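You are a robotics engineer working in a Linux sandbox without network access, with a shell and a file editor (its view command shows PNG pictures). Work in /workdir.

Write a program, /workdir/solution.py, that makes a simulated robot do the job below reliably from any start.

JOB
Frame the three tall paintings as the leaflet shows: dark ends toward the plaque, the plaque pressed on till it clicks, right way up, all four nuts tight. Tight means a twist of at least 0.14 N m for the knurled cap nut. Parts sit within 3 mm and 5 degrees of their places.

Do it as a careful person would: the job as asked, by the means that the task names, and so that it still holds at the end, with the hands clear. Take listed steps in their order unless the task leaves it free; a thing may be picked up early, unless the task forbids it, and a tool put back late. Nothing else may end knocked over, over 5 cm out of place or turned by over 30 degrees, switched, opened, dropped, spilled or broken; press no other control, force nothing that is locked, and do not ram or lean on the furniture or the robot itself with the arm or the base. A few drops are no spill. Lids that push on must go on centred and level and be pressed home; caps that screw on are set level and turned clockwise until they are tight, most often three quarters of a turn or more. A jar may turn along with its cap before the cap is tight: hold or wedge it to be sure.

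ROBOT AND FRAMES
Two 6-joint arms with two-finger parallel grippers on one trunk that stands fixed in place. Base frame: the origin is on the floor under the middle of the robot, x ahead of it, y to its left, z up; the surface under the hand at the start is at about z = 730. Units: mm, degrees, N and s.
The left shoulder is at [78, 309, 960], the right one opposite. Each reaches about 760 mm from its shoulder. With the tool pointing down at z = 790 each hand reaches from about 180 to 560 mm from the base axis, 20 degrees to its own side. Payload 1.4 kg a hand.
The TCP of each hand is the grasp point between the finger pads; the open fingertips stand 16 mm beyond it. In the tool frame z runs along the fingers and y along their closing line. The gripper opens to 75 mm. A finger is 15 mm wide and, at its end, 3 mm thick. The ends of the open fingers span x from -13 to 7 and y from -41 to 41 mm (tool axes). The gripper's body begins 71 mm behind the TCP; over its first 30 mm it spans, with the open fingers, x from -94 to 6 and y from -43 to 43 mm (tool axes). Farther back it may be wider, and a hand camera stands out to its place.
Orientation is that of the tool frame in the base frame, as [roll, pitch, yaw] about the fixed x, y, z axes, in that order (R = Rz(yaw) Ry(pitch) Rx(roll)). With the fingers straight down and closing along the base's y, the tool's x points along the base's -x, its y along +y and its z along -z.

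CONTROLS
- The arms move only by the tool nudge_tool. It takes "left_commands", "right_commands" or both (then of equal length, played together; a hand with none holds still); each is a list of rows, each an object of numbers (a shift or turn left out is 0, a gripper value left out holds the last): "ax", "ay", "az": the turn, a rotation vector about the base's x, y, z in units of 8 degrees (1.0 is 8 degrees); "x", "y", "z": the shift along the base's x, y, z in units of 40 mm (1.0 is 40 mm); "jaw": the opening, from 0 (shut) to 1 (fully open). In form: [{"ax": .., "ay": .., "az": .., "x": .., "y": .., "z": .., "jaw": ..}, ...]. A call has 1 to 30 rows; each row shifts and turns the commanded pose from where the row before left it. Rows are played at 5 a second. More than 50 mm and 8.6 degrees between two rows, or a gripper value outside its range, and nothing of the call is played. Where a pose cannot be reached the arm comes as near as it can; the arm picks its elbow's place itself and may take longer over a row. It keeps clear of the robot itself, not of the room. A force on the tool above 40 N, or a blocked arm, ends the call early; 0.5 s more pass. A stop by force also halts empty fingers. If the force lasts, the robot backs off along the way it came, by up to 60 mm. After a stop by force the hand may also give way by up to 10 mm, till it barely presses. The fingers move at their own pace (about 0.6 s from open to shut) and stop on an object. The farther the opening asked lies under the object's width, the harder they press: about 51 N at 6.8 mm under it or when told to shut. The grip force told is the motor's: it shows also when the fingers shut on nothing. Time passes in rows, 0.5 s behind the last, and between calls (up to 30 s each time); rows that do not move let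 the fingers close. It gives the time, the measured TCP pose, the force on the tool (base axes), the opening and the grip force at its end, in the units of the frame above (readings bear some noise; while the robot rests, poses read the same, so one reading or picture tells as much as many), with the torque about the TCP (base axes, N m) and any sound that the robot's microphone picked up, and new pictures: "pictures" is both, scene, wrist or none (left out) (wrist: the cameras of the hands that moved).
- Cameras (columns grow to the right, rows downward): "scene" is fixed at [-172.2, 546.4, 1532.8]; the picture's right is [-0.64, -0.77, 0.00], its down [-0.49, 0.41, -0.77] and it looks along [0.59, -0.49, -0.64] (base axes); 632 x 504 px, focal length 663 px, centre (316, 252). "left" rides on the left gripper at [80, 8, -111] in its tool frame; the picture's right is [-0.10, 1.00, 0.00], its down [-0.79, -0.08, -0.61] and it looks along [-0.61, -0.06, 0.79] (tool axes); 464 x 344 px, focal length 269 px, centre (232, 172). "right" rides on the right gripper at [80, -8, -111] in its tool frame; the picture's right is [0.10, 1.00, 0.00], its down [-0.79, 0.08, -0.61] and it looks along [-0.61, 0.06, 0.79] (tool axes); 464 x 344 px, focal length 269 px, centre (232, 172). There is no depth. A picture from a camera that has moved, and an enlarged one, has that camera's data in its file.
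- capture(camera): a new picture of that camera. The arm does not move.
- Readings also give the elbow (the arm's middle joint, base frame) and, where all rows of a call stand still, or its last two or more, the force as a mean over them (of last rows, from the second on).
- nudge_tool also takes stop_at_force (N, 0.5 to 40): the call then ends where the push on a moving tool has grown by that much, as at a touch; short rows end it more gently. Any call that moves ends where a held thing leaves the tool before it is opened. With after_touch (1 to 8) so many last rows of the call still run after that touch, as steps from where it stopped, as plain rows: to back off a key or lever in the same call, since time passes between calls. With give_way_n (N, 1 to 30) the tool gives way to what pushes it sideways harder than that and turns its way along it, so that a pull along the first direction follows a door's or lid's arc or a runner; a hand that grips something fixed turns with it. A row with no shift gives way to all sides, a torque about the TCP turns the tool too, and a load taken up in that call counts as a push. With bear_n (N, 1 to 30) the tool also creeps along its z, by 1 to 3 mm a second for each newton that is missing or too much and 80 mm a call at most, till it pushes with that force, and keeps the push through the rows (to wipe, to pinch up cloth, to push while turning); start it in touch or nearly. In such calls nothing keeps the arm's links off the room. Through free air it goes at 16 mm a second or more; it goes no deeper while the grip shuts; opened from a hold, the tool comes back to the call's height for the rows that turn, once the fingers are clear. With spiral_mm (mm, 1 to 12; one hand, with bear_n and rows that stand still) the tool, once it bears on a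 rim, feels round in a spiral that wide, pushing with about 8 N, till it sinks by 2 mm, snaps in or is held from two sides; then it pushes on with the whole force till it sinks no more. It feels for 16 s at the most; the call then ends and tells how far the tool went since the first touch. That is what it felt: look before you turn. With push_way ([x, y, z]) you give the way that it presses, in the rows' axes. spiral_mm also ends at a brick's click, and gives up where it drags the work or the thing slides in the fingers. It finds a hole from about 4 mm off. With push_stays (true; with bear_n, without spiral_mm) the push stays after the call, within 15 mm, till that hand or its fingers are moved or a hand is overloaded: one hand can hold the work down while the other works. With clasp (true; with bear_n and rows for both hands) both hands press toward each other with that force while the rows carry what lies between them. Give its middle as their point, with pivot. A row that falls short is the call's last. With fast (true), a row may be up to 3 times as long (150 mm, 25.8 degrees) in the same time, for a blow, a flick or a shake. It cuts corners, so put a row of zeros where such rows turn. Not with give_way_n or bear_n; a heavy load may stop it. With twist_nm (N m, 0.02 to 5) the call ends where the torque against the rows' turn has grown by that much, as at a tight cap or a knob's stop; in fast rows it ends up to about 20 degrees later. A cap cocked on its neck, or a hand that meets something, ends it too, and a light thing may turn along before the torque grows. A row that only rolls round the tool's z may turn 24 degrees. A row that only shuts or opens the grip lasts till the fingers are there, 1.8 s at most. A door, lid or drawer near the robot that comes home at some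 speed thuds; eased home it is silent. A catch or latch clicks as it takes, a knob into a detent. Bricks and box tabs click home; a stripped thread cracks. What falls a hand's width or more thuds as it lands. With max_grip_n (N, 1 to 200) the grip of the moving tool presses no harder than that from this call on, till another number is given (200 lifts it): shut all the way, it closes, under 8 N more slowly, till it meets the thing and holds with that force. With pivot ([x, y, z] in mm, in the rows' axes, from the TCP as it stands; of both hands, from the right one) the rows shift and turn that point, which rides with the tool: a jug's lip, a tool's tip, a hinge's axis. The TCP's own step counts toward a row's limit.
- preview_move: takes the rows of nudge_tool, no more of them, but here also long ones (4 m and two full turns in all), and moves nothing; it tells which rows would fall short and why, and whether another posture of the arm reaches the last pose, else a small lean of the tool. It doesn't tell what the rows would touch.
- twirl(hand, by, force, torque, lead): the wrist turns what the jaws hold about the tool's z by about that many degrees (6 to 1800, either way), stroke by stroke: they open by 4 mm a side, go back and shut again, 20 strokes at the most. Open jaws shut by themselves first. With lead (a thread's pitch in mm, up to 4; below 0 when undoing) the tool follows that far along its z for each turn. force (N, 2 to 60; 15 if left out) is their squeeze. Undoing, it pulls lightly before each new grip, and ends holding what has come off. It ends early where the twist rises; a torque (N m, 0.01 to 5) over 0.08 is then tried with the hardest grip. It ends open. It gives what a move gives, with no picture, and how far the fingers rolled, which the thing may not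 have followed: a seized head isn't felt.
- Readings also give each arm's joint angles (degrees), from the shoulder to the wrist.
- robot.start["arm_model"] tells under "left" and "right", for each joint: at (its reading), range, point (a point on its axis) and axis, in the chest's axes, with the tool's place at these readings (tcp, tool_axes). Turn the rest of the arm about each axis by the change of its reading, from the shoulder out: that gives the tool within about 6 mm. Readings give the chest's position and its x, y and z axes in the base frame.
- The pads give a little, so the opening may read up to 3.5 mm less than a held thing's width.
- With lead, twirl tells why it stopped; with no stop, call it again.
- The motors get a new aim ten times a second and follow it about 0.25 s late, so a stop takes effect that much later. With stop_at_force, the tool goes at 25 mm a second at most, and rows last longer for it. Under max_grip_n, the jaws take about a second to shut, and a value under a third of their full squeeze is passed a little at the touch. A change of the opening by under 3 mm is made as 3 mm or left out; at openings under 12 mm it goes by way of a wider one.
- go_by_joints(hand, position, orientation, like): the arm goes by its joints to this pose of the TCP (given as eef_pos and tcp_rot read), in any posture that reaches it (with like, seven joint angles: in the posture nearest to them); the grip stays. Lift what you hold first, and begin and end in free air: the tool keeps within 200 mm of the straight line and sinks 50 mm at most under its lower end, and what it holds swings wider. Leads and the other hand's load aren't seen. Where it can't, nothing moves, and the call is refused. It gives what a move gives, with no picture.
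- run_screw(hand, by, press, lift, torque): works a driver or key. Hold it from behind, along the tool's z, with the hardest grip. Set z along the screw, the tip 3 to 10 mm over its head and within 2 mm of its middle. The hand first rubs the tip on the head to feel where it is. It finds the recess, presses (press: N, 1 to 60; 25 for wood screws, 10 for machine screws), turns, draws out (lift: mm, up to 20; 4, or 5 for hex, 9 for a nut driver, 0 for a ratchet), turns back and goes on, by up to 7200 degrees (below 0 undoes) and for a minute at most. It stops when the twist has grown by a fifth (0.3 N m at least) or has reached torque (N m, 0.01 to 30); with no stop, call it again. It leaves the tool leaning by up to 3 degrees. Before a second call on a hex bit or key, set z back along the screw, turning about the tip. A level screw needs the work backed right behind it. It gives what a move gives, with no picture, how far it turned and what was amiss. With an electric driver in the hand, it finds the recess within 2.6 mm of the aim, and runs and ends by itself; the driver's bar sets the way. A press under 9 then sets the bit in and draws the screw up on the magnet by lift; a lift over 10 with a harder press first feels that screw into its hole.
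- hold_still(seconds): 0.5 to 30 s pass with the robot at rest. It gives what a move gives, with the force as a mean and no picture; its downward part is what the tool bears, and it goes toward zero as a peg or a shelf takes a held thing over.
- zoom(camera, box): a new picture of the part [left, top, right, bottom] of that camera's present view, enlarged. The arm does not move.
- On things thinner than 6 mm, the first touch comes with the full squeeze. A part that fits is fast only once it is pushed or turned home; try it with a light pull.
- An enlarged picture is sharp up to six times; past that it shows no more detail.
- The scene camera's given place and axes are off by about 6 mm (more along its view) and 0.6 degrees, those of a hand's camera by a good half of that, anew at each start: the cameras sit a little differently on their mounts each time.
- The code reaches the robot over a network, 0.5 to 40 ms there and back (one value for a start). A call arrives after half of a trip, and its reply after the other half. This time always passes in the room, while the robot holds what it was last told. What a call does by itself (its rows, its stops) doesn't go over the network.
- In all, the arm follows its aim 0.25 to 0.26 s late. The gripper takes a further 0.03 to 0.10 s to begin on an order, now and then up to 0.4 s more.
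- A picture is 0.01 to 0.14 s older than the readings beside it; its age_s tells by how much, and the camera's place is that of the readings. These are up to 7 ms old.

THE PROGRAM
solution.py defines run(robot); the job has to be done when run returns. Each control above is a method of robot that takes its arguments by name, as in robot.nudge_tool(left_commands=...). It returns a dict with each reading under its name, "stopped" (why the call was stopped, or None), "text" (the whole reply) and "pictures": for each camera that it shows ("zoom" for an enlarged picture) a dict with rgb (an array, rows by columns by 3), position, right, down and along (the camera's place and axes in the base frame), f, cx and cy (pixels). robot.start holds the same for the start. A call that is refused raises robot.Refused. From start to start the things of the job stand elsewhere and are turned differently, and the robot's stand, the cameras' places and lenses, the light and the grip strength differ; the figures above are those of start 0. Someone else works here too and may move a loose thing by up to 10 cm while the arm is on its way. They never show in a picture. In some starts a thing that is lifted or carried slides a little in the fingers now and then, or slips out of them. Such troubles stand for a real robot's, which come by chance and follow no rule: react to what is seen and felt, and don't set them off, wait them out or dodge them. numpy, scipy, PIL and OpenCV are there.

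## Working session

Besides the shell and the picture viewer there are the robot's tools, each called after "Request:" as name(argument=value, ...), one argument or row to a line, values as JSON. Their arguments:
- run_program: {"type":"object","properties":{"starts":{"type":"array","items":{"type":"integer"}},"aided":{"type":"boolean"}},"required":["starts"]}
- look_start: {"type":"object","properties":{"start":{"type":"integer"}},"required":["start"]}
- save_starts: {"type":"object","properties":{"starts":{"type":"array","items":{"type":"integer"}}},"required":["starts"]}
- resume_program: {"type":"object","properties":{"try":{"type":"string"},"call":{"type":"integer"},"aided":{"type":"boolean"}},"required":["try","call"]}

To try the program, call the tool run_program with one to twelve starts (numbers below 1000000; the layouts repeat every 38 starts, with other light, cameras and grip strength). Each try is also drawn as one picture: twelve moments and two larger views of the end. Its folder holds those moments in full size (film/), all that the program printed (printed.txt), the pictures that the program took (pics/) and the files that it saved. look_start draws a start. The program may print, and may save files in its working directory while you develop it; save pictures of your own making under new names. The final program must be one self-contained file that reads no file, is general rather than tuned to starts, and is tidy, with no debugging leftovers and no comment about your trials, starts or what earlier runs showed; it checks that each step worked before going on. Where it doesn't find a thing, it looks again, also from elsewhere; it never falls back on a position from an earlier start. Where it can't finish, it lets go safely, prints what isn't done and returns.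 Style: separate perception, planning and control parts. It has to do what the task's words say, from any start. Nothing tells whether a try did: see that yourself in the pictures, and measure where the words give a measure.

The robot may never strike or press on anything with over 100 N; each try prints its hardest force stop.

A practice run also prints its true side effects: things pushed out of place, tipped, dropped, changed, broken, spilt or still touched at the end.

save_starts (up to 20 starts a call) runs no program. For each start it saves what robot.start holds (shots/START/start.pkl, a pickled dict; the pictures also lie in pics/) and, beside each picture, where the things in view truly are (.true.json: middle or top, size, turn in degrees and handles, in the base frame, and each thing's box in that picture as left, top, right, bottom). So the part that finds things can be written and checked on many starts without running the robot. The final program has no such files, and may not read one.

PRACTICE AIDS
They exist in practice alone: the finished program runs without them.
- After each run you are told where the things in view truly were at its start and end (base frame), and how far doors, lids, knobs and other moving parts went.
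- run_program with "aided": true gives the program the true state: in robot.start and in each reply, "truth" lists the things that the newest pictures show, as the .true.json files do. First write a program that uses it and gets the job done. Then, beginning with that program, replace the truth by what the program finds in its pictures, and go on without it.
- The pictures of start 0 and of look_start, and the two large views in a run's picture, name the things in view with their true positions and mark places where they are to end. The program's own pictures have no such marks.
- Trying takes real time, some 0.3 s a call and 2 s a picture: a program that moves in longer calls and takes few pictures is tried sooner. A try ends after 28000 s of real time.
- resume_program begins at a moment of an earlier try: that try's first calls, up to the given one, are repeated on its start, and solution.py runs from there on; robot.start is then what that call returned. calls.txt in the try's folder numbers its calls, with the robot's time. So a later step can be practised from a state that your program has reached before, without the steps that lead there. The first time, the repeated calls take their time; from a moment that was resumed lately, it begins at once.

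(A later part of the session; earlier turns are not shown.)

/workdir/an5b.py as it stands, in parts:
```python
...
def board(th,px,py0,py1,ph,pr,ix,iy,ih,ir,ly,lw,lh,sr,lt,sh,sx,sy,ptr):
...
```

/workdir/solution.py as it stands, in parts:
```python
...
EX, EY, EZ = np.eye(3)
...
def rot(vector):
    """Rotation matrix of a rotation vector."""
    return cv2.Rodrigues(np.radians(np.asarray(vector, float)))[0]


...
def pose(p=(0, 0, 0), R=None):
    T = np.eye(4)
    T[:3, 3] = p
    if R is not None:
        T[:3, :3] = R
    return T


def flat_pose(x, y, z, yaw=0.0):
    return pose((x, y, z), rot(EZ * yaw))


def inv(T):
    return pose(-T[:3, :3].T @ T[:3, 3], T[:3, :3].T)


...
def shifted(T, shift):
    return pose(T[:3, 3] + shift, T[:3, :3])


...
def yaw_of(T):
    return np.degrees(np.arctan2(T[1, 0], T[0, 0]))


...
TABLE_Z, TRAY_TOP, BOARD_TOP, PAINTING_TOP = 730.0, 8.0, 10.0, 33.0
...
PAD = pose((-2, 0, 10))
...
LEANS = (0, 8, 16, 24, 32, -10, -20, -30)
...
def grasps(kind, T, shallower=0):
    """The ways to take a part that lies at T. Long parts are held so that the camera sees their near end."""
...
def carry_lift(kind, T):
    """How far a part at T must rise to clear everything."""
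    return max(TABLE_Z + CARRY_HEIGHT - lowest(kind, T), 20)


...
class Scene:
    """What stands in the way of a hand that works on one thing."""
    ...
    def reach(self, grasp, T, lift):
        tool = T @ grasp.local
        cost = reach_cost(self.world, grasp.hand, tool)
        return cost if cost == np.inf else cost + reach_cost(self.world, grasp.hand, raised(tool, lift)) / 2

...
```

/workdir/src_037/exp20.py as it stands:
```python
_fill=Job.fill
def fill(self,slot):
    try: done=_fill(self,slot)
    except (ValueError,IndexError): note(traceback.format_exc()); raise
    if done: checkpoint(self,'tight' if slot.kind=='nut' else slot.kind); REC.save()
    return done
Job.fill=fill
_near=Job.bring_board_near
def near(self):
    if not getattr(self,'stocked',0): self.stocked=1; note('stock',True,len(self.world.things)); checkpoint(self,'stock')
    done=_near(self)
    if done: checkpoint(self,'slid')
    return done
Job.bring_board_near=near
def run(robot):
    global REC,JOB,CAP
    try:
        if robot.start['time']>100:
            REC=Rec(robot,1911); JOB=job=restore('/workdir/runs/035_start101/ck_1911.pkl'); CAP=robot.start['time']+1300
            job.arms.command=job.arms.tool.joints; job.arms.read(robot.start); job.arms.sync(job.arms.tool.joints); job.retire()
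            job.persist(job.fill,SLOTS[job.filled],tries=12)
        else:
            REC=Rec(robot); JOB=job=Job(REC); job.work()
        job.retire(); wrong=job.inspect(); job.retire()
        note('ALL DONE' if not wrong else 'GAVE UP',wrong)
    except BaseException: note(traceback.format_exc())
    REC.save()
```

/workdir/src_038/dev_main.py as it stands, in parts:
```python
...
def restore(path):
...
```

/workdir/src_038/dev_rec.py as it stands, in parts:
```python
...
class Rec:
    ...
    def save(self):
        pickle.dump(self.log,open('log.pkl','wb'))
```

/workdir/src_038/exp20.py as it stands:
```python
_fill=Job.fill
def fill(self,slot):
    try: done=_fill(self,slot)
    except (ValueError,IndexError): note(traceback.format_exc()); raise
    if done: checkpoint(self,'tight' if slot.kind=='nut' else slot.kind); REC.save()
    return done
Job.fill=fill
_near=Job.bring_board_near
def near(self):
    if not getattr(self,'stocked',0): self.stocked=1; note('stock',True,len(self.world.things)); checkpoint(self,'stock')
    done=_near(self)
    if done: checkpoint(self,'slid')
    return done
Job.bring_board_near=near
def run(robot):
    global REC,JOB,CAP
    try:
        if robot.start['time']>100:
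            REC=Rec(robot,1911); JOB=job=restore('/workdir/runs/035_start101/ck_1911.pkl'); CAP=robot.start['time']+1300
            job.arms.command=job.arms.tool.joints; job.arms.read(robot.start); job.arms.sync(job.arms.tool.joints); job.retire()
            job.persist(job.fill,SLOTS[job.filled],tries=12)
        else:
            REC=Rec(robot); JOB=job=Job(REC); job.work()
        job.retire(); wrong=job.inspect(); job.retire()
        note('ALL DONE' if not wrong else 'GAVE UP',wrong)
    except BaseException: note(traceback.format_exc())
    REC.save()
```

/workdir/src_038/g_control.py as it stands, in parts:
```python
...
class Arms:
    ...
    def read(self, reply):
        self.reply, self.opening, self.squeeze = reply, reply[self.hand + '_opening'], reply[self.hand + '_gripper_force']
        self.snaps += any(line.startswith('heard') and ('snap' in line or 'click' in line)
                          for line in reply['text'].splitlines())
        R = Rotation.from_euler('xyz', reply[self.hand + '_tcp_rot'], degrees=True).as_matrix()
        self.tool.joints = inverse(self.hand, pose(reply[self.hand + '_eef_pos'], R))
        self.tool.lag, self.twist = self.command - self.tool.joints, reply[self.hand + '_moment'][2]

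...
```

```bash
cd /workdir; cmp solution.py final_038.py; ls runs/040_start157/film; cat src/f_plan.py
```

```text
00_0s.png
01_39s.png
02_87s.png
03_151s.png
04_214s.png
05_333s.png
06_461s.png
07_703s.png
08_826s.png
09_964s.png
10_1197s.png
11_1388s.png


# ======================================================================
# Planning: where each part belongs, how to hold it and how to get it there
# ======================================================================


class Slot(NamedTuple):
    """A part's place on the board, and the height of its origin when it first meets what it goes onto."""
    kind: str
    local: np.ndarray
    entry: float


SLOTS = ([Slot('cleat', flat_pose(x, 10, BOARD_TOP, 90), PEG_TOP) for x in COLUMNS]
         + [Slot(colour + ' painting', flat_pose(x, 10, BOARD_TOP + 7, 90), BOARD_TOP + 14)
            for colour, x in zip(('orange', 'pink', 'blue'), COLUMNS)]
         + [Slot('plaque', flat_pose(0, PLAQUE_Y, BOARD_TOP), PIN_TOP - 1)]
         + [Slot('long rail', flat_pose(0, y, BOARD_TOP), STUD_TOP) for y in (STUD_Y, -STUD_Y)]
         + [Slot('short rail', flat_pose(x, 0, BOARD_TOP, 90), STUD_TOP - 12) for x in (STUD_X, -STUD_X)]
         + [Slot('nut', flat_pose(x, y, NUT_SEAT), STUD_TOP)
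            for x, y in ((STUD_X, STUD_Y), (-STUD_X, -STUD_Y), (-STUD_X, STUD_Y), (STUD_X, -STUD_Y))])

LEANS = (0, 8, 16, 24, 32, -10, -20, -30)
GRIP_DEPTH = {'cleat': 10, 'plaque': 8, 'rail': 11, 'nut': 13.5}
CARRY_HEIGHT, BODY_FRONT, STROKE = 62.0, 165.0, 40.0
MEETING_HEIGHT, HANDOVER_LIFT, BACK_OFF = 840.0, 60.0, 45.0
PARKED = {'left': pose((290, 480, 930), TOOL_DOWN), 'right': pose((290, -480, 930), TOOL_DOWN)}


class Grasp(NamedTuple):
    """A hand, its tool pose in the part's frame, the part's width between the fingers and their opening before."""
    cost: float
    hand: str
    local: np.ndarray
    width: float
    opening: float


class Leg(NamedTuple):
    """A grasp and where it brings the part; there the other hand may take it over."""
    cost: float
    grasp: Grasp
    goal: np.ndarray
    taker: Grasp = None


def lacking(world):
    """The kinds of the parts that the job needs and that haven't been found."""
    return list((Counter(slot.kind for slot in SLOTS) - Counter(thing.kind for thing in world.things)).elements())


def pinches(tip, up, closing, width, cost):
    """Grasps from the side up, at all leans about the closing line, with the fingertips as low as the point tip."""
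    upright = np.c_[np.cross(up, closing), closing, -up]
    for lean, hand in itertools.product(LEANS, BASES):
        R = upright @ rot(EY * -lean)
        origin = tip + up * 7.25 * abs(np.sin(np.radians(lean))) - R @ (-1.25, 0, FINGER_TIP)
        yield Grasp(cost + ((lean - 4) / 20) ** 2 * (1 + (lean < 0)), hand, pose(origin, R), width, width + 6)


def grasps(kind, T, shallower=0):
    """The ways to take a part that lies at T. Long parts are held so that the camera sees their near end."""
    size, vertical = SHAPES[kind].size, T[2, :3]
    k = np.abs(vertical).argmax()
    up = np.eye(3)[k] * np.sign(vertical[k])
    closings = [side * axis for axis in np.eye(3) for side in (1, -1) if axis @ up == 0 and axis @ size < 62]
    if kind == 'nut' and abs(vertical[2]) > 0.98:
        closings = [rot(EZ * yaw) @ EX for yaw in range(0, 360, 20)]
    elif kind == 'nut':
        up, closings = vertical, [side * unit(np.cross(EZ, vertical)) for side in (1, -1)]
    found = []
    for closing in closings:
        back = np.cross(up, closing)
        height, width, length = (np.linalg.norm(size * axis) for axis in (up, closing, back))
        tip = EZ * size[2] / 2 + up * (height / 2 + shallower - min(GRIP_DEPTH.get(family(kind), 11), height - 2.5))
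        for shift, cost in ((max(length / 2 - 53, 0), 0), (length / 2 - 35, 0.6))[:1 + (length > 100)]:
            found += pinches(tip + shift * back, up, closing, width, cost + 2 * (width > length + 4))
    return found


def similarity(grasp, other):
    """From 0 to 1: how much two grasps of a part are the same."""
    turn = np.linalg.norm(step_between(grasp.local, other.local)[3:])
    return (grasp.hand == other.hand) * (0.2 + 0.8 * max(1 - turn / 50, 0))


def alike(kind, T):
    """The poses in which a part looks as it does at T."""
    period = {'nut': 20, 'cleat': 180, 'rail': 180}.get(family(kind), 360)
    return [T @ flat_pose(0, 0, 0, yaw) for yaw in range(0, 360, period)]


def lowest(kind, T):
    return apply(T, SHAPES[kind].points)[:, 2].min()


def levelled(thing):
    """A thing's pose, without a tilt that is too small to be sure of."""
    T = thing.T
    return flat_pose(*T[:3, 3], yaw_of(T)) if tilt_of(T) < (12 if thing.kind == 'nut' else 3) else T


def fallen(kind, T):
    """Where a part comes to stand that is let go at T, on one edge of its underside."""
    if not 10 < tilt_of(T) < 60:
        return T
    points = apply(T, SHAPES[kind].points)
    edge = points[points[:, 2] < points[:, 2].min() + 1].mean(0)
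    return pose(edge, rot(unit(np.cross(T[:3, 2], EZ)) * tilt_of(T))) @ pose(-edge) @ T


def offset(world, thing, place):
    """A part's step from its place on the board, in the place's axes."""
    return step_between(np.eye(4), inv(world.board.T @ place) @ thing.T)


def nearest_place(world, slot, T):
    """Of the poses on the board that fill a slot, the one turned most like T."""
    return min(alike(slot.kind, slot.local), key=lambda place: np.linalg.norm(step_between(world.board.T @ place, T)[3:]))


def sits_in(world, thing, slot):
    """Whether a part sits in a slot or, if it is a nut, at any height on the slot's stud."""
    place = inv(thing.T) @ world.board.T @ nearest_place(world, slot, thing.T)
    if thing.kind == 'nut':
        x, y, z = apply(inv(world.board.T @ slot.local), thing.middle)
        return np.hypot(x, y) < 10.5 and 0 < z < 22
    return np.linalg.norm(apply(place, thing.shape.corners()) - thing.shape.corners(), axis=1).max() < 3.5


def end_heights(world, thing, place):
    """How high the lower and the higher end of a part are over its place."""
    step = offset(world, thing, place)
    return step[2] + np.array([-1, 1]) * (thing.shape.size[0] / 2 - 9) * abs(np.radians(step[4]))


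def carry_lift(kind, T):
    """How far a part at T must rise to clear everything."""
    return max(TABLE_Z + CARRY_HEIGHT - lowest(kind, T), 20)


def reach_cost(world, hand, T, spare=3.0):
    """How awkward the true tool pose T is for the arm, above all a stretched one; infinite without so many degrees to spare."""
    q = world.tools[hand].rough_reading_for(T)
    margin = np.minimum(q - JOINT_LOW, JOINT_HIGH - q) - (0, 0, 5, 0, 0, 0)
    if margin.min() < spare:
        return np.inf
    margin = np.r_[margin, (apply(forward(hand, q), HAND_BULK)[:, 0].min() - BODY_FRONT) / 2 + 2]
    nearness = np.maximum(1 - margin / (20, 20, 30, 12, 20, 25, 10), 0)
    return np.inf if margin.min() < spare else float(nearness ** 2 @ (1, 1, 6 if q[2] < 90 else 1, 1, 1, 1, 1))


class Scene:
    """What stands in the way of a hand that works on one thing."""

    def __init__(self, world, thing):
        self.world, self.thing = world, thing
        self.bodies = [(shape, inv(T)) for shape, T in world.bodies(thing)]
        # A part that seems sunk in what it stands on shows by how much heights are misjudged around it.
        height = lowest(thing.kind, thing.T) - TABLE_Z if thing else 0
        self.sunk = TRAY_TOP - height if 3 < height < TRAY_TOP else max(-height, 0)
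        self.ground = [(shape, inv(raised(T, -self.sunk))) for name, (shape, T) in world.fixtures.items() if name != 'mat']

    @staticmethod
    def gap(bodies, points):
        near = [(shape, back) for shape, back in bodies
                if (np.abs(apply(back, points[0])) < shape.size / 2 + 250).all()]
        return min([shape.distance(apply(back, points)) for shape, back in near], default=99)

    def room(self, T, opening):
        """The room that the fingers have beside things; none where the hand meets the table or its bulk anything."""
        fingers, bulk = apply(T, finger_points(opening)), apply(T, HAND_BULK)
        below = min(fingers[:, 2].min() - TABLE_Z + self.sunk, self.gap(self.ground, fingers))
        if below < 1 or min(bulk[:, 2].min() - TABLE_Z, self.gap(self.bodies + self.ground, bulk)) < 7:
            return 0
        return min(self.gap(self.bodies, fingers), 3 * below)

    def best_opening(self, T, width):
        """The most room that the open fingers can have on both their sides, and the opening for it."""
        return max((min(self.room(T, width + 2 * gap), gap), width + 2 * gap) for gap in (7, 5, 4, 2.5, 1.5))

    def reach(self, grasp, T, lift):
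        tool = T @ grasp.local
        cost = reach_cost(self.world, grasp.hand, tool)
        return cost if cost == np.inf else cost + reach_cost(self.world, grasp.hand, raised(tool, lift)) / 2

    def blind(self, grasp, T):
        """The share of a part at T that other things hide from the camera of the hand that takes it."""
        eye, points = (T @ grasp.local @ self.world.cameras[grasp.hand].local)[:3, 3], apply(T, self.thing.shape.points[::7])
        return np.any([shape.hides(apply(back, points), apply(back, eye)) for shape, back in self.bodies], axis=0).mean()

    def touchy(self, grasp, T):
        """Whether the pose T gets out of reach if the part tips a little in the fingers."""
        tipped = [T @ grasp.local @ PAD @ pose(R=rot(EY * turn)) @ inv(PAD) for turn in (3, -3)]
        return any(reach_cost(self.world, grasp.hand, tool, spare=-1) == np.inf for tool in tipped)

    def allows(self, hand, T, opening):
        """Whether a hand can just about take the true tool pose T."""
        return reach_cost(self.world, hand, T, spare=-2) < np.inf and self.room(raised(T, 1), opening) > 0

    def picks(self, shallower=0):
        """The grasps that fit the thing where it lies, each with its best opening; the easiest first."""
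        T, found = levelled(self.thing), []
        lift = carry_lift(self.thing.kind, T)
        for grasp in grasps(self.thing.kind, T, shallower):
            cost = self.reach(grasp, T, lift)
            if cost < np.inf:
                room, opening = self.best_opening(T @ grasp.local, grasp.width)
                if room > 1:
                    cost += 2 / room + 2 * self.blind(grasp, T) + sum(similarity(grasp, old) for old in self.thing.tried)
                    found.append(grasp._replace(cost=grasp.cost + cost, opening=opening))
        return sorted(found, key=lambda grasp: grasp.cost) if found or shallower else self.picks(3)

    def best_leg(self, options, goals, bound=np.inf, stroke=0):
        """The cheapest leg to one of the goals, or None. There the fingers must be level, and able to turn by stroke."""
        best, lift = None, carry_lift(self.thing.kind, goals[0])
        for grasp, goal in itertools.product(options, goals):
            if grasp.cost >= bound:
                break
            _, roll, pitch = goal[2, :3] @ grasp.local[:3, :3]
            cost = grasp.cost + self.reach(grasp, goal, lift) if abs(roll) < 0.3 and pitch < -0.6 else np.inf
            if cost < bound and stroke:
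                cost += self.reach(grasp, goal @ flat_pose(0, 0, 0, stroke), 0)
            if cost < bound:
                room = self.room(goal @ grasp.local, grasp.width + 1)
                cost += 2 / (room + 1) + 3 * self.touchy(grasp, goal) if room > 0.3 else np.inf
            if cost < bound:
                best, bound = Leg(cost, grasp, goal), cost
        return best


def resting_places(world, thing, turns, keep_out):
    """Free level places for the thing, turned in one of these ways: on the mat, a tray, the table or the paintings."""
    cells = {name: footprint(*body) for name, body in world.fixtures.items()}
    tray = cells['green tray'] | cells['yellow tray']
    level = (tray | cells['mat'] | world.bare) & (cv2.morphologyEx(np.uint8(tray), cv2.MORPH_GRADIENT, np.ones((9, 9))) == 0)
    taken = [footprint(shape, T, 0) for shape, T in world.bodies(thing) + keep_out] + [cells['leaflet']]
    level, free = (MAP_STEP * cv2.distanceTransform(np.uint8(mask), cv2.DIST_L2, 3)
                   for mask in (level, ~np.any(taken, axis=0)))
    middles = np.argwhere(level[::8, ::8] > 0) * 8
    body = (grid(np.linspace(-0.5, 0.5, 15), (-0.5, 0, 0.5), (-0.5, 0.5))) * thing.shape.size
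    places = []
    for R in turns:
        under = np.clip(middles[:, None] + (body @ R.T)[:, :2] / MAP_STEP, 0, np.array(MAP_X.shape) - 1).astype(int)
        space = free[under[..., 0], under[..., 1]].min(1)
        fits = (level[under[..., 0], under[..., 1]].min(1) > 0) & (space > 14)
        for (i, j), gap in zip(middles[fits], space[fits]):
            T = pose((MAP_X[i, j], MAP_Y[i, j], 0) - R[:, 2] * thing.shape.size[2] / 2, R)
            cost = np.hypot(*(T[:2, 3] - thing.T[:2, 3])) / 400 + 20 / min(gap, 40) + tilt_of(T) / 25
            places.append((cost + 1.5 * (not tray[i, j] and not cells['mat'][i, j]), T, tray[i, j]))
    places = [(cost, raised(T, TABLE_Z + TRAY_TOP * on_tray - lowest(thing.kind, T)))
              for cost, T, on_tray in places]
    if upright(thing) and sum(t.kind.endswith('painting') and t.parent is world.board for t in world.things) == 3:
        spots = [world.board.T @ flat_pose(x, 10, PAINTING_TOP, yaw) for x in COLUMNS for yaw in (0, 90, 180, 270)
                 if x == 0 or thing.kind == 'nut']
        places += [(3.0, T) for T in spots]
    return sorted(places, key=lambda place: place[0])


def upright(thing):
    return tilt_of(thing.T) < (12 if thing.kind == 'nut' else 40)


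def righted(thing):
    """Orientations in which a part that is let go falls upright or, from its back, onto its side."""
    R, tilt = thing.T[:3, :3], tilt_of(thing.T)
    if tilt > 135:
        return [R @ rot(axis * turn) for axis in (EX, EY) for turn in (76, -76, 66, -66)]
    return [rot(unit(np.cross(R[:, 2], EZ)) * (tilt - left)) @ R for left in (0, 25, 36) if left < tilt]


def as_it_lies(thing):
    """The level orientation that is nearest to the thing's own."""
    R = thing.T[:3, :3]
    k = np.abs(R[2]).argmax()
    return [np.eye(3) if upright(thing) else rot(np.degrees(np.cross(R[:, k] * np.sign(R[2, k]), EZ))) @ R]


def plan_rest(world, thing, picks, ways, onward=None, keep_out=()):
    """A leg to a free place, in one of these orientations at any yaw, from which one of the grasps onward can take it."""
    scene, best, tried = Scene(world, thing), None, 0
    round_part = thing.kind == 'nut' and upright(thing)
    turns = [rot(EZ * yaw) @ R for R in ways for yaw in range(0, 360, 360 if round_part else 30)]
    places = resting_places(world, thing, turns, list(keep_out))
    for cost, T in places[:2500] + places[2500::len(places) // 3500 + 1]:
        bound, goals = best.cost if best else np.inf, alike(thing.kind, T) if round_part else [T]
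        if tried > 60 or cost >= bound:
            break
        if onward:
            second = scene.best_leg(onward, alike(thing.kind, T), bound - cost)
            if not second:
                continue
            cost += second.cost
        first = scene.best_leg(picks, goals, bound - cost)
        best = first._replace(cost=first.cost + cost) if first else best
        tried += best is not None
    return best


def varied(options, count):
    """The first grasps of each hand that differ in more than their turn about a nut's axis."""
    chosen = {}
    for grasp in options:
        key = grasp.hand, round(grasp.local[2, 2], 2), round(grasp.local[2, 0], 2), round(np.hypot(*grasp.local[:2, 3]))
        chosen.setdefault(key, grasp)
    return list(chosen.values())[:count]


def hands_apart(world, still, moving):
    """Whether an arm keeps off another, still one. Each is given as its hand and the true tool poses that it passes."""
    def outline(hand, poses):
        joints = [joint_axes(hand, world.tools[hand].rough_reading_for(T))[0] for T in poses]
        return (np.concatenate([np.linspace(points[2:4], points[3:5], 5).reshape(-1, 3) for points in joints]),
                np.concatenate([apply(T, np.r_[finger_points(45.0)[::3], HAND_BULK]) for T in poses]))

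    gaps = [[cdist(a, b).min() for a in outline(*still)] for b in outline(*moving)]
    return (np.array(gaps) > [(120, 75), (75, 22)]).all()


def from_parking(world, hand, T):
    """The true tool poses on a hand's way between its parking place and T."""
    tool = world.tools[hand]
    return [tool.true_pose(q, np.zeros(6)) for q in np.linspace(tool.reading_for(PARKED[hand]), tool.reading_for(T), 16)]


def plan_handover(world, rail, picks):
    """A leg that holds a rail in the air, a quarter turn nearer to upright, for the other hand to take its other end."""
    scene, legs, back = Scene(world, rail), [], pose(-BACK_OFF * EZ)
    for x, y, yaw in grid(range(320, 500, 40), range(-160, 161, 80), range(0, 360, 20)):
        T = flat_pose(x, y, MEETING_HEIGHT, yaw) @ pose(R=rot(EX * 90 * (tilt_of(rail.T) > 135)))
        corners = apply(T, rail.shape.corners())
        if Scene.gap(scene.ground, corners) < 25 or corners[:, 0].min() < BODY_FRONT + 30:
            continue
        givers = [grasp._replace(cost=cost) for grasp in picks[:12] for tool in [T @ grasp.local]
                  for cost in [grasp.cost + reach_cost(world, grasp.hand, tool) + reach_cost(world, grasp.hand, tool @ back)] if cost < np.inf]
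        takers = grasps(rail.kind, T) if givers else []
        for taker in takers + [grasp._replace(cost=grasp.cost + 1, local=shifted(grasp.local, -2 * grasp.local[0, 3] * EX)) for grasp in takers]:
            cost = taker.cost + scene.reach(taker, T, HANDOVER_LIFT)
            legs += [Leg(cost + giver.cost, giver, T, taker._replace(opening=taker.width + 14)) for giver in givers
                     if cost < np.inf and giver.hand != taker.hand and giver.local[0, 3] * taker.local[0, 3] < 0]
    for leg in sorted(legs, key=lambda leg: leg.cost)[:400]:
        giver, taker = leg.grasp.hand, leg.taker.hand
        gives, takes = leg.goal @ leg.grasp.local, leg.goal @ leg.taker.local
        if (min(scene.room(gives, 45.0), scene.room(takes, 45.0)) > 10
                and hands_apart(world, (giver, [gives]), (taker, from_parking(world, taker, raised(takes, HANDOVER_LIFT)) + [takes]))
                and hands_apart(world, (taker, [takes]), (giver, from_parking(world, giver, gives @ back)))):
            return leg
    return None


def plan_righting(world, thing, picks):
    """A leg that brings a part nearer to upright or, failing that, lays it where that can be done."""
    if family(thing.kind) == 'rail':
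        return plan_handover(world, thing, picks)
    onward = [grasp for grasp in grasps(thing.kind, thing.T) if grasp.local[2, 0] > 0 and grasp.local[2, 2] < -0.3]
    return plan_rest(world, thing, picks, righted(thing)) or plan_rest(world, thing, picks, as_it_lies(thing), onward)


def plan_leg(world, thing, slot):
    """The next leg of a part's way to its slot, and whether it ends there."""
    scene, goal = Scene(world, thing), world.board.T @ slot.local
    picks = scene.picks()
    if not upright(thing):
        return plan_righting(world, thing, picks), False
    if thing.kind == 'nut':
        picks = varied(picks, 12)
    direct = scene.best_leg(picks, alike(thing.kind, goal), stroke=-STROKE * (thing.kind == 'nut'))
    if direct and (direct.cost < 2.5 or thing.relayed and not thing.tried):
        return direct, True
    onward = [grasp._replace(cost=leg.cost) for grasp in grasps(thing.kind, goal)
              for leg in [scene.best_leg([grasp], [goal], stroke=-STROKE * (thing.kind == 'nut'))] if leg]
    onward.sort(key=lambda grasp: grasp.cost)
    relay = onward and plan_rest(world, thing, picks[:12], as_it_lies(thing), varied(onward, 6) if thing.kind == 'nut' else onward[:10])
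    return (direct, True) if direct and not (relay and relay.cost < direct.cost + 1) else (relay or None, False)


def crowding(world, thing):
    """The loose part that lies nearest to a thing, if it is near enough to be in the fingers' way."""
    gaps = [(thing.shape.distance(apply(inv(thing.T) @ other.T, other.shape.points)), other)
            for other in world.loose_parts() if other is not thing]
    return min(gaps + [(16, None)], key=lambda pair: pair[0])[1]


def turn_of(thing, goal):
    """Orders the parts for a slot: one that lies there already, then those least tried, laid ready and nearest."""
    distance = np.linalg.norm(thing.middle - goal[:3, 3])
    return distance > 40, len(thing.tried) // 2, not thing.relayed, distance


def free_turn(scene, hand, T, centre, opening):
    """How far the true tool pose T can turn clockwise about the upright line through centre."""
    for turn in range(0, 210, 10):
        there = swung(T, centre, -turn)
        if reach_cost(scene.world, hand, there) > 1.2 or scene.room(raised(there, 2), opening) < 1:
            break
    return turn - 10


def plan_stroke(world, nut):
    """The grasp from which a nut on its stud can be turned best, and by how much; or None."""
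    scene, T, options = Scene(world, nut), levelled(nut), []
    for grasp in grasps('nut', T):
        if reach_cost(world, grasp.hand, T @ grasp.local) < 1.2 < reach_cost(world, grasp.hand, swung(T @ grasp.local, T[:3, 3], 20)):
            turn = free_turn(scene, grasp.hand, T @ grasp.local, T[:3, 3], grasp.width + 20)
            options += [(grasp.cost - turn / 40, grasp._replace(opening=grasp.width + 20), turn)] * (turn >= 30)
    return min(options, key=lambda option: option[0])[1:] if options else None


def vantage(world, hand, point, yaw, lean, distance):
    """A free tool pose, with about that yaw and lean, from which the hand's camera looks at a point; or None."""
    camera, scene = camera_in_tool(hand), Scene(world, None)
    options = grid((0, 25, -25, 50, -50, 75, -75), range(-27, 58, 4), (0, 30, 60, 100))
    for turn, tried, farther in sorted(options, key=lambda o: abs(o[0]) / 2 + abs(o[1] - lean) + o[2] / 4):
        R = rot(EZ * (yaw + turn)) @ rot(EY * -tried) @ TOOL_DOWN
        T = pose(point - R @ (camera[:3, 3] + (distance + farther) * unit(camera[:3, 2] + 0.17 * camera[:3, 1])), R)
        fingers, bulk = apply(T, finger_points(FULL_OPENING)), apply(T, HAND_BULK)
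        if (reach_cost(world, hand, T) < 1 and fingers[:, 2].min() > TABLE_Z + CARRY_HEIGHT
                and bulk[:, 0].min() > BODY_FRONT + 20 and Scene.gap(scene.ground, bulk) > 20):
            return T
    return None


def table_edge(world):
    shape, T = world.fixtures['mat']
    return apply(T, shape.corners())[:, 0].min() - 22


def board_hull(start, end):
    """Bodies that cover the board's way between two poses."""
    step = step_between(start, end)
    return [(SHAPES['board'], moved(start, step * share)) for share in np.linspace(0, 1, 8)]


def working_pose(world):
    """Where to slide the board: between the trays, and as near the table's edge as the reach to its far studs needs."""
    T, shape = world.board.T, world.board.shape
    trays = [(body, inv(at)) for name, (body, at) in world.fixtures.items() if name.endswith('tray')]
    outline = shape.points[shape.points[:, 2] == 2]
    skew, options = wrap(yaw_of(T), 90), []
    for share, y in itertools.product((0, 0.5, 1), np.arange(-40, 41, 5) + world.fixtures['mat'][1][1, 3]):
        goal = flat_pose(0, y, TABLE_Z, yaw_of(T) - share * skew)
        goal[0, 3] = max(table_edge(world) + 4 - apply(goal, outline)[:, 0].min(), 385)
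        gap = min(Scene.gap(trays, apply(at, outline)) for _, at in board_hull(T, goal)[3:])
        studs = apply(goal, grid((-STUD_X, STUD_X), (-STUD_Y, STUD_Y), [0]))[:, :2]
        far = max(min(np.linalg.norm(stud - base[:2]) for base in BASES.values()) for stud in studs)
        cost = far / 20 + max(280 - studs[:, 0].min(), 0) / 6 - min(gap, 17) + abs(share * skew) / 20 + abs(y - T[1, 3]) / 40
        options.append((cost, shifted(goal, -EX * np.clip(far - 510, 0, 13))))
    return min(options, key=lambda option: option[0])[1]


def plan_slide(world, goal):
    """A leg that takes the board by two of its pegs and slides it to goal."""
    board = world.board
    scene = Scene(world, board)
    studs = [(block_shape((8, 8, STUD_TOP), 1000), flat_pose(x, y, 0)) for x, y, _ in grid((-STUD_X, STUD_X), (-STUD_Y, STUD_Y), [0])]
    legs = []
    for x, y, side in itertools.product((-32, 32), PEG_ROWS, (-1, 1)):
        for grasp in pinches(np.array([x, y, BOARD_TOP + 2.5]), EZ, side * EX, 70, 0):
            cost = grasp.cost + scene.reach(grasp, board.T, 50) + scene.reach(grasp, goal, 50)
            if cost < np.inf:
                legs.append(Leg(cost, grasp._replace(opening=FULL_OPENING), goal))
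    for leg in sorted(legs, key=lambda leg: leg.cost):
        hand = apply(leg.grasp.local, np.r_[finger_points(FULL_OPENING), HAND_BULK])
        if (min(scene.room(T @ leg.grasp.local, FULL_OPENING) for T in (board.T, goal)) > 4
                and Scene.gap([(shape, inv(T)) for shape, T in studs], hand) > 8):
            return leg
    return None


def safe_path(world, hand, start, end, held):
    """Joint readings from start to end that keep the hand, and the points that it holds, off table, leaflet and robot."""
    tool, points = world.tools[hand], np.r_[finger_points(FULL_OPENING), HAND_BULK, held]
    leaflet = inv(world.fixtures['leaflet'][1]) if 'leaflet' in world.fixtures else pose((-9999, 0, 0))

    def excess(q):
        p = apply(tool.true_pose(q, np.zeros(6)), points)
        x, y, _ = apply(leaflet, p).T
        return np.maximum([TABLE_Z + CARRY_HEIGHT - p[:, 2].min(), BODY_FRONT - p[:, 0].min(),
                           np.minimum(x + 65, 340 - np.abs(y)).max()], 0)

    step = step_between(forward(hand, start), forward(hand, end))
    count = int(max(np.linalg.norm(step[:3]) / 24, np.linalg.norm(step[3:]) / 5, np.abs(end - start).max() / 5)) + 2
    first, last, path = excess(start), excess(end), []
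    for share in (1 - np.cos(np.linspace(0, np.pi, count + 1)[1:])) / 2:
        q = start + share * (end - start)
        low, near, far = np.maximum(excess(q) - first - share * (last - first), 0)
        path.append(inverse(hand, shifted(forward(hand, q), (near - far, 0, low))))
    return path
```

View /workdir/runs/040_start157/film.png

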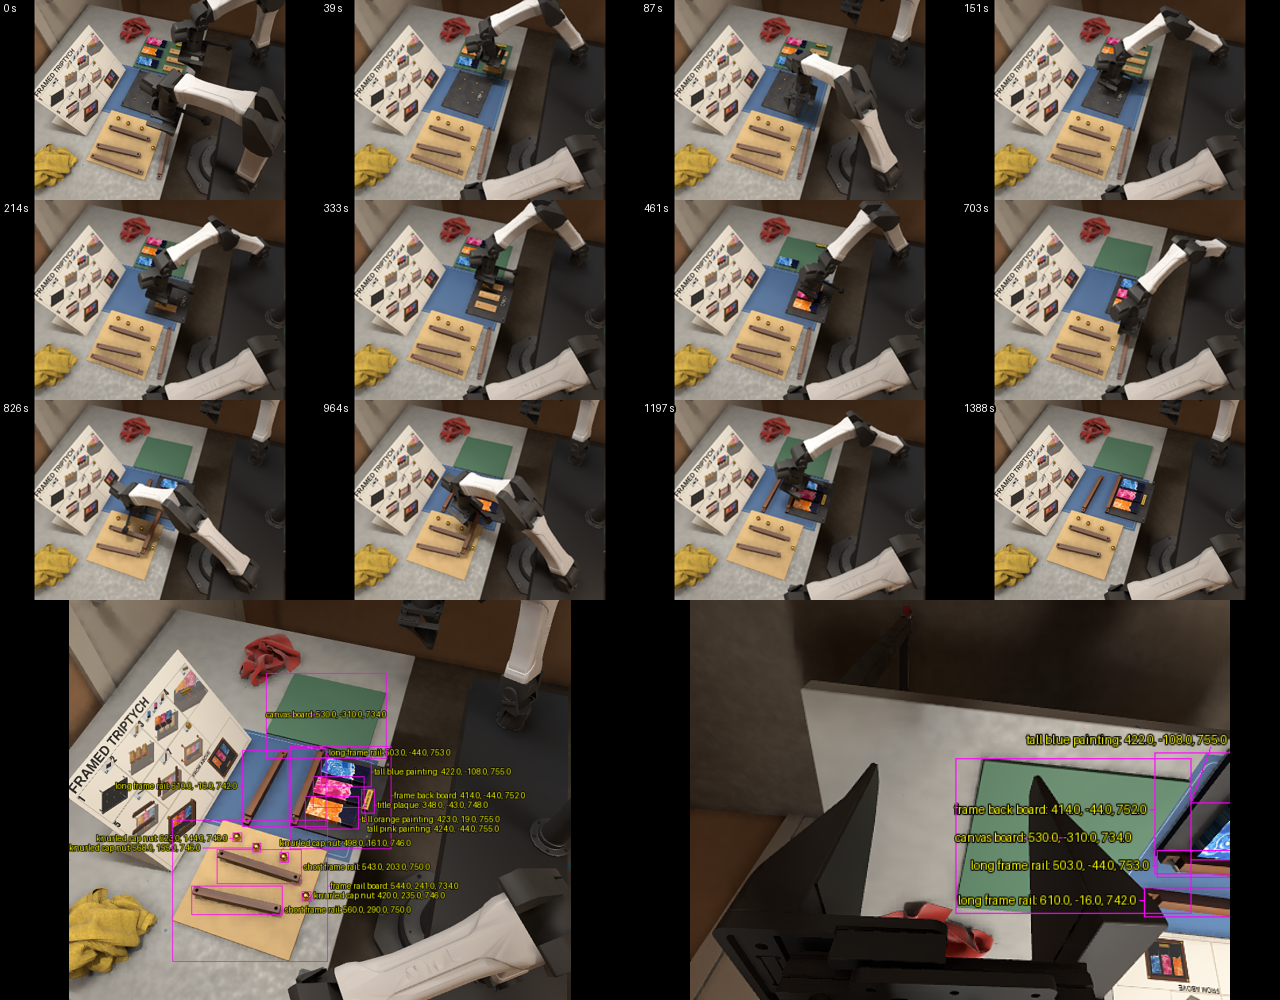

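```bash
cd /workdir && awk '$2>850 && $2<1200 && $4=="go_by_joints"{printf "%s:%s ",$1,$2}' runs/040_start157/calls.txt | cut -c1-700; echo; python3 - <<'E'
import glob,os,re,json,numpy as np
from PIL import Image,ImageDraw
f=sorted(glob.glob('runs/040_start157/pics/*.png'),key=lambda p:int(re.match(r'\d+',os.path.basename(p)).group()))
f=[p for p in f if 'zoom' not in p and 700<int(re.match(r'\d+',os.path.basename(p)).group())<930]
print(len(f)); f=[f[int(i)] for i in np.linspace(0,len(f)-1,24)]
W=Image.new('RGB',(232*6,172*4))
for i,p in enumerate(f):
    im=Image.open(p).convert('RGB').resize((232,172)); ImageDraw.Draw(im).text((4,4),os.path.basename(p),fill='red'); W.paste(im,(232*(i%6),172*(i//6)))
W.save('v/last.png')
E
ls runs/037_start119/*.pkl | tr '\n' ' '; grep CHECKPOINT runs/037_start119/notes.txt | cut -c1-40 | tr '\n' ' '; cat lib41.py
```

```text
656:852.1 660:858.3 664:863.2 668:868.5 672:877.1 676:884.6 680:888.7 684:892.9 688:897.3 692:902.5 696:911.2 700:915.4 704:921.4 708:926.6 712:934.1 716:940.0 720:944.0 724:950.8 726:952.6 729:958.9 733:964.1 737:969.5 741:978.1 745:983.5 749:989.8 753:997.6 757:1003.9 761:1013.5 765:1021.6 767:1023.4 770:1031.2 788:1054.4 818:1087.1 822:1092.4 826:1096.5 830:1102.8 834:1110.8 838:1116.1 842:1120.2 846:1126.5 850:1134.7 854:1140.0 858:1144.0 862:1150.4 866:1158.4 870:1163.7 874:1167.6 878:1173.9 882:1182.0 886:1187.5 890:1191.6 894:1197.9 

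54
runs/037_start119/ck_1102.pkl runs/037_start119/ck_125.pkl runs/037_start119/ck_1370.pkl runs/037_start119/ck_170.pkl runs/037_start119/ck_1746.pkl runs/037_start119/ck_2023.pkl runs/037_start119/ck_225.pkl runs/037_start119/ck_273.pkl runs/037_start119/ck_324.pkl runs/037_start119/ck_370.pkl runs/037_start119/ck_421.pkl runs/037_start119/ck_531.pkl runs/037_start119/ck_604.pkl runs/037_start119/ck_666.pkl runs/037_start119/ck_725.pkl runs/037_start119/ck_781.pkl runs/037_start119/ck_97.pkl runs/037_start119/log.pkl runs/037_start119/over.pkl [97] CHECKPOINT stock t 101.9 cpu 32.37 [125] CHECKPOINT slid t 171.3 cpu 33.14 [170] CHECKPOINT cleat t 223.4 cpu 34.98 [225] CHECKPOINT cleat t 293.7 cpu 38.66 [273] CHECKPOINT cleat t 352.8 cpu 41.2 [324] CHECKPOINT orange painting t 417.6 [370] CHECKPOINT pink painting t 475.9 c [421] CHECKPOINT blue painting t 539.0 c [531] CHECKPOINT plaque t 663.2 cpu 58.3 [604] CHECKPOINT long rail t 762.8 cpu 6 [666] CHECKPOINT long rail t 844.6 cpu 7 [725] CHECKPOINT short rail t 924.6 cpu  [781] CHECKPOINT short rail t 990.9 cpu  [1102] CHECKPOINT tight t 1453.5 cpu 109 [1370] CHECKPOINT tight t 1847.2 cpu 122 [1746] CHECKPOINT tight t 2351.1 cpu 133 [2023] CHECKPOINT tight t 2748.5 cpu 147 exec(open('/workdir/solution.py').read())
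import glob,re
def pic(p): return {**p,'rgb':cv2.imdecode(np.frombuffer(p['png'],np.uint8),1)}
def viewat(W,L,n):
    c,p=list(L[n][2]['pictures'].items())[0]; hand=L[n][1]['camera']; k=n
    while hand+'_eef_pos' not in L[k][2]: k-=1
    r=L[k][2]; q=inverse(hand,pose(r[hand+'_eef_pos'],Rotation.from_euler('xyz',r[hand+'_tcp_rot'],degrees=True).as_matrix()))
    return W.aim(View(hand,pic(p),q,np.zeros(6),r[hand+'_opening'],W.cameras[hand].local))
def nutsh(r,rs,rd):
    shape = Shape((19, 19, 16)); shape.post(0, 0, 0, 11, rs, 5); shape.ring(0, 0, 0, r, 24); shape.ring(0, 0, 0, 3.3, 10); shape.ring(0, 0, 11, r, 24)
    for a in np.radians(np.arange(10, 90, 10)): shape.turned.append((0, 0, 11 + 5 * np.sin(a), rd * np.cos(a), -rd / 5 * np.tan(a)))
    return shape
def plsh(i):
    s=block_shape((60,16,14),3); top=s.points[:,2]>13.9; s.points[top,:2]=np.clip(s.points[top,:2],(-30+i,-8+i),(30-i,8-i)); return s
```

View /workdir/v/last.png

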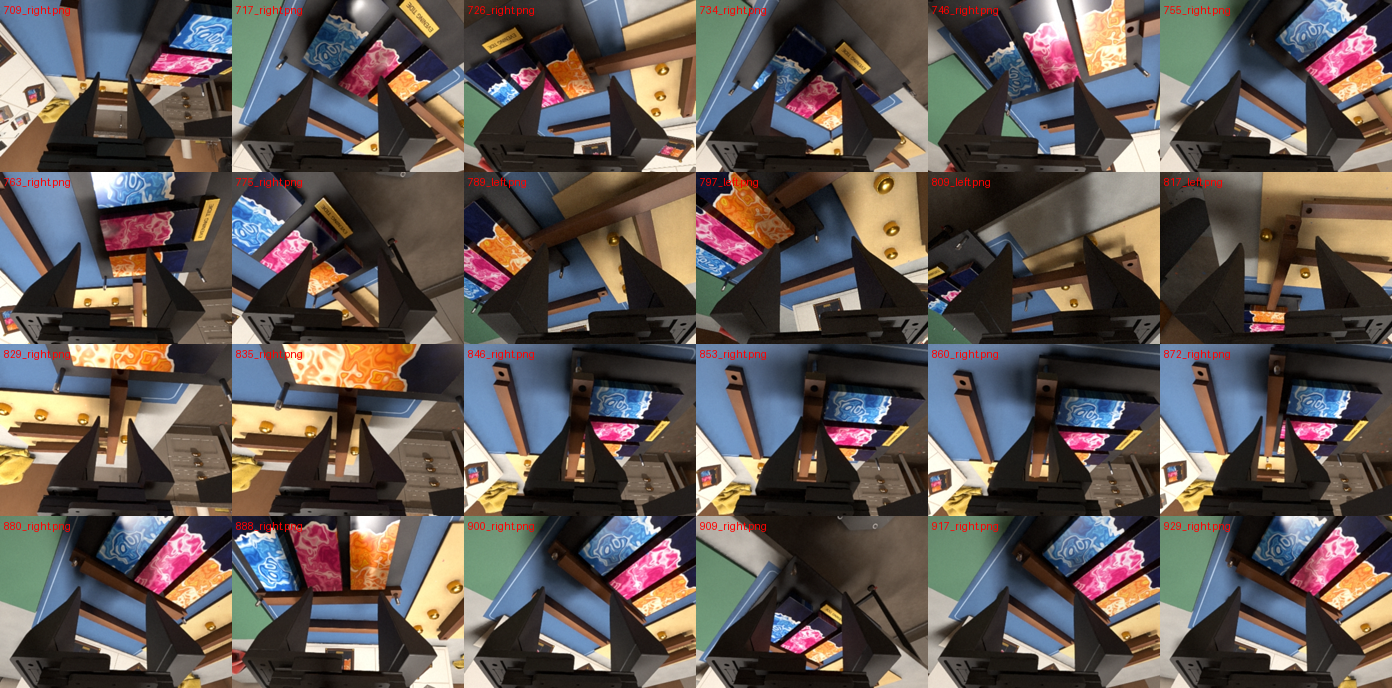

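```bash
cd /workdir && cp solution.py keep_final.py && (echo "import os; os.environ['OPENBLAS_NUM_THREADS']='1'"; cat src/[a-h]_*.py src/dev_main.py src/exp20.py) > devbuild.py && cat > an92.py <<'E'
exec(open('/workdir/devbuild.py').read())
job=restore('runs/037_start119/ck_604.pkl'); W=job.world
print(W.board.T[:3,3],yaw_of(W.board.T))
rail=[t for t in W.things if t.kind=='long rail' and not t.fitted][0]
def variants(kind,T,leans,rolls,flip):
    global LEANS
    old=LEANS; LEANS=leans; g=grasps(kind,T); LEANS=old
    if flip: g=g+[x._replace(local=shifted(x.local,-2*x.local[0,3]*EX)) for x in g]
    return [x._replace(local=x.local@PAD@pose(R=rot(EX*r))@inv(PAD)) for x in g for r in rolls]
def best(kind,T,*a):
    sc=Scene(W,rail); c=[(sc.reach(g,T,carry_lift(kind,T)),g.hand) for g in variants(kind,T,*a)]
    return min(c)
sets={'now':(LEANS,(0,),0),'lean':((40,48,-40,-48)+LEANS,(0,),0),'lean+flip':((40,48,-40,-48)+LEANS,(0,),1),'roll10':(LEANS,(10,-10),0),'roll16':(LEANS,(16,-16),0),'roll22':(LEANS,(22,-22),0)}
for kind in ('long rail','orange painting','cleat','plaque'):
  for x,y,yaw in [(610,-16,-94),(580,0,90),(640,0,90),(670,0,90),(640,0,60),(620,250,90),(660,250,90),(690,250,90)]:
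    T=flat_pose(x,y,TABLE_Z,yaw); print(kind,x,y,yaw,{k:round(best(kind,T,*v)[0],1) for k,v in sets.items()})
E
python3 an92.py; sed -n 1,206p src/g_control.py | grep -n 'def \|"""' | cut -c1-170
```

```text
[431.12 -36.87 730.26] -91.31939256792133
long rail 610 -16 -94 {'now': inf, 'lean': 1.8, 'lean+flip': 1.8, 'roll10': 0.0, 'roll16': 0.0, 'roll22': 0.0}
long rail 580 0 90 {'now': 4.0, 'lean': 0.3, 'lean+flip': 0.3, 'roll10': 0.0, 'roll16': 0.0, 'roll22': 0.0}
long rail 640 0 90 {'now': inf, 'lean': inf, 'lean+flip': inf, 'roll10': inf, 'roll16': 1.2, 'roll22': 0.0}
long rail 670 0 90 {'now': inf, 'lean': inf, 'lean+flip': inf, 'roll10': inf, 'roll16': inf, 'roll22': 2.4}
long rail 640 0 60 {'now': 0.0, 'lean': 0.0, 'lean+flip': 0.0, 'roll10': 0.0, 'roll16': 0.0, 'roll22': 0.0}
long rail 620 250 90 {'now': inf, 'lean': inf, 'lean+flip': inf, 'roll10': 3.9, 'roll16': 0.1, 'roll22': 0.0}
long rail 660 250 90 {'now': inf, 'lean': inf, 'lean+flip': inf, 'roll10': inf, 'roll16': inf, 'roll22': 1.3}
long rail 690 250 90 {'now': inf, 'lean': inf, 'lean+flip': inf, 'roll10': inf, 'roll16': inf, 'roll22': inf}
orange painting 610 -16 -94 {'now': inf, 'lean': 5.2, 'lean+flip': 5.2, 'roll10': 1.1, 'roll16': 0.0, 'roll22': 0.0}
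orange painting 580 0 90 {'now': inf, 'lean': 1.0, 'lean+flip': 1.0, 'roll10': 0.0, 'roll16': 0.0, 'roll22': 0.0}
orange painting 640 0 90 {'now': inf, 'lean': inf, 'lean+flip': inf, 'roll10': inf, 'roll16': inf, 'roll22': 0.5}
orange painting 670 0 90 {'now': inf, 'lean': inf, 'lean+flip': inf, 'roll10': inf, 'roll16': inf, 'roll22': inf}
orange painting 640 0 60 {'now': inf, 'lean': 0.0, 'lean+flip': 0.0, 'roll10': 2.2, 'roll16': 0.3, 'roll22': 0.0}
orange painting 620 250 90 {'now': inf, 'lean': inf, 'lean+flip': inf, 'roll10': inf, 'roll16': 0.0, 'roll22': 0.0}
orange painting 660 250 90 {'now': inf, 'lean': inf, 'lean+flip': inf, 'roll10': inf, 'roll16': inf, 'roll22': 1.1}
orange painting 690 250 90 {'now': inf, 'lean': inf, 'lean+flip': inf, 'roll10': inf, 'roll16': inf, 'roll22': inf}
cleat 610 -16 -94 {'now': inf, 'lean': inf, 'lean+flip': inf, 'roll10': 1.6, 'roll16': 0.0, 'roll22': 0.0}
cleat 580 0 90 {'now': 5.4, 'lean': 1.2, 'lean+flip': 1.2, 'roll10': 0.0, 'roll16': 0.0, 'roll22': 0.0}
cleat 640 0 90 {'now': inf, 'lean': inf, 'lean+flip': inf, 'roll10': inf, 'roll16': inf, 'roll22': 0.8}
cleat 670 0 90 {'now': inf, 'lean': inf, 'lean+flip': inf, 'roll10': inf, 'roll16': inf, 'roll22': inf}
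cleat 640 0 60 {'now': inf, 'lean': 0.0, 'lean+flip': 0.0, 'roll10': 4.1, 'roll16': 1.0, 'roll22': 0.1}
cleat 620 250 90 {'now': inf, 'lean': inf, 'lean+flip': inf, 'roll10': inf, 'roll16': 0.0, 'roll22': 0.0}
cleat 660 250 90 {'now': inf, 'lean': inf, 'lean+flip': inf, 'roll10': inf, 'roll16': inf, 'roll22': 1.0}
cleat 690 250 90 {'now': inf, 'lean': inf, 'lean+flip': inf, 'roll10': inf, 'roll16': inf, 'roll22': inf}
plaque 610 -16 -94 {'now': inf, 'lean': 0.0, 'lean+flip': 0.0, 'roll10': 0.2, 'roll16': 0.0, 'roll22': 0.0}
plaque 580 0 90 {'now': 0.4, 'lean': 0.0, 'lean+flip': 0.0, 'roll10': 0.0, 'roll16': 0.0, 'roll22': 0.0}
plaque 640 0 90 {'now': inf, 'lean': 0.0, 'lean+flip': 0.0, 'roll10': inf, 'roll16': inf, 'roll22': 2.2}
plaque 670 0 90 {'now': inf, 'lean': 4.9, 'lean+flip': 4.9, 'roll10': inf, 'roll16': inf, 'roll22': inf}
plaque 640 0 60 {'now': inf, 'lean': 0.0, 'lean+flip': 0.0, 'roll10': inf, 'roll16': inf, 'roll22': 1.7}
plaque 620 250 90 {'now': 0.0, 'lean': 0.0, 'lean+flip': 0.0, 'roll10': 0.0, 'roll16': 0.0, 'roll22': 0.0}
plaque 660 250 90 {'now': 1.1, 'lean': 0.0, 'lean+flip': 0.0, 'roll10': 0.9, 'roll16': 1.3, 'roll22': 1.0}
plaque 690 250 90 {'now': inf, 'lean': 0.0, 'lean+flip': 0.0, 'roll10': inf, 'roll16': inf, 'roll22': inf}
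18:    """A step didn't work; the part in question has to be looked at afresh."""
21:def lead(move):
25:def gauge(T, at, tolerances, slant=(0, 0)):
26:    """Measures a step of the tool pose T in tolerances of the pose at; steps along the slant count as upright ones."""
32:def pad_gauge(T, tolerances, tilt=3):
33:    """A gauge at the fingertips of the tool pose T, with tolerances along the pads, across them and in height."""
39:    """Both arms, of which one works while the other is parked."""
41:    def __init__(self, robot, world):
49:    def tool(self):
52:    def read(self, reply):
60:    def park_both(self):
65:    def park(self):
68:    def use(self, hand, park=True):
76:    def sync(self, joints):
77:        """Goes to these joint readings by an absolute command, so that the command is known again."""
85:    def play(self, path, opening=None, **options):
86:        """Commands the joint angles in path, one set a row. Returns whether the arm could follow."""
108:    def view(self, picture):
112:    def look(self):
115:    def close_up(self, view, point, times):
116:        """An enlarged picture of what lies about a point of the present view."""
122:    def travel(self, T, held=None, opening=None):
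123:        """A long move, above everything, to the true tool pose T."""
132:    def glide(self, T, pace=10.0):
133:        """A straight move to the true tool pose T, good to a few millimetres."""
141:    def miss(self, T, measure):
144:    def steer(self, T, measure):
145:        """One small move towards T with those joints that are worth their scatter. Learns the leads that they need."""
165:    def servo(self, T, measure, tries=5):
166:        """Steers until the readings put the tool within the tolerances of T."""
172:    def sweep(self, at):
173:        """The shift of the pose at, which rides with the tool, for one degree of each joint."""
176:    def slant(self, at):
177:        """The sideways shift of the pose at for each millimetre that the shoulder alone lifts it."""
181:    def press(self, drop, force, at, shake=False):
182:        """Lowers the tool from the shoulder by drop, then bears down with force at the pose at."""
189:    def swivel(self, T, centre, turn, shift=np.zeros(3)):
190:        """Moves as the true tool pose T does when it turns about the upright line through centre and shifts."""
196:    def grip(self, opening, squeeze=200):
197:        """Takes the strain out of the arm, then sets the fingers."""
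201:    def withdraw(self, lift):
202:        """Lifts the hand straight up, with care over the first stretch."""
```

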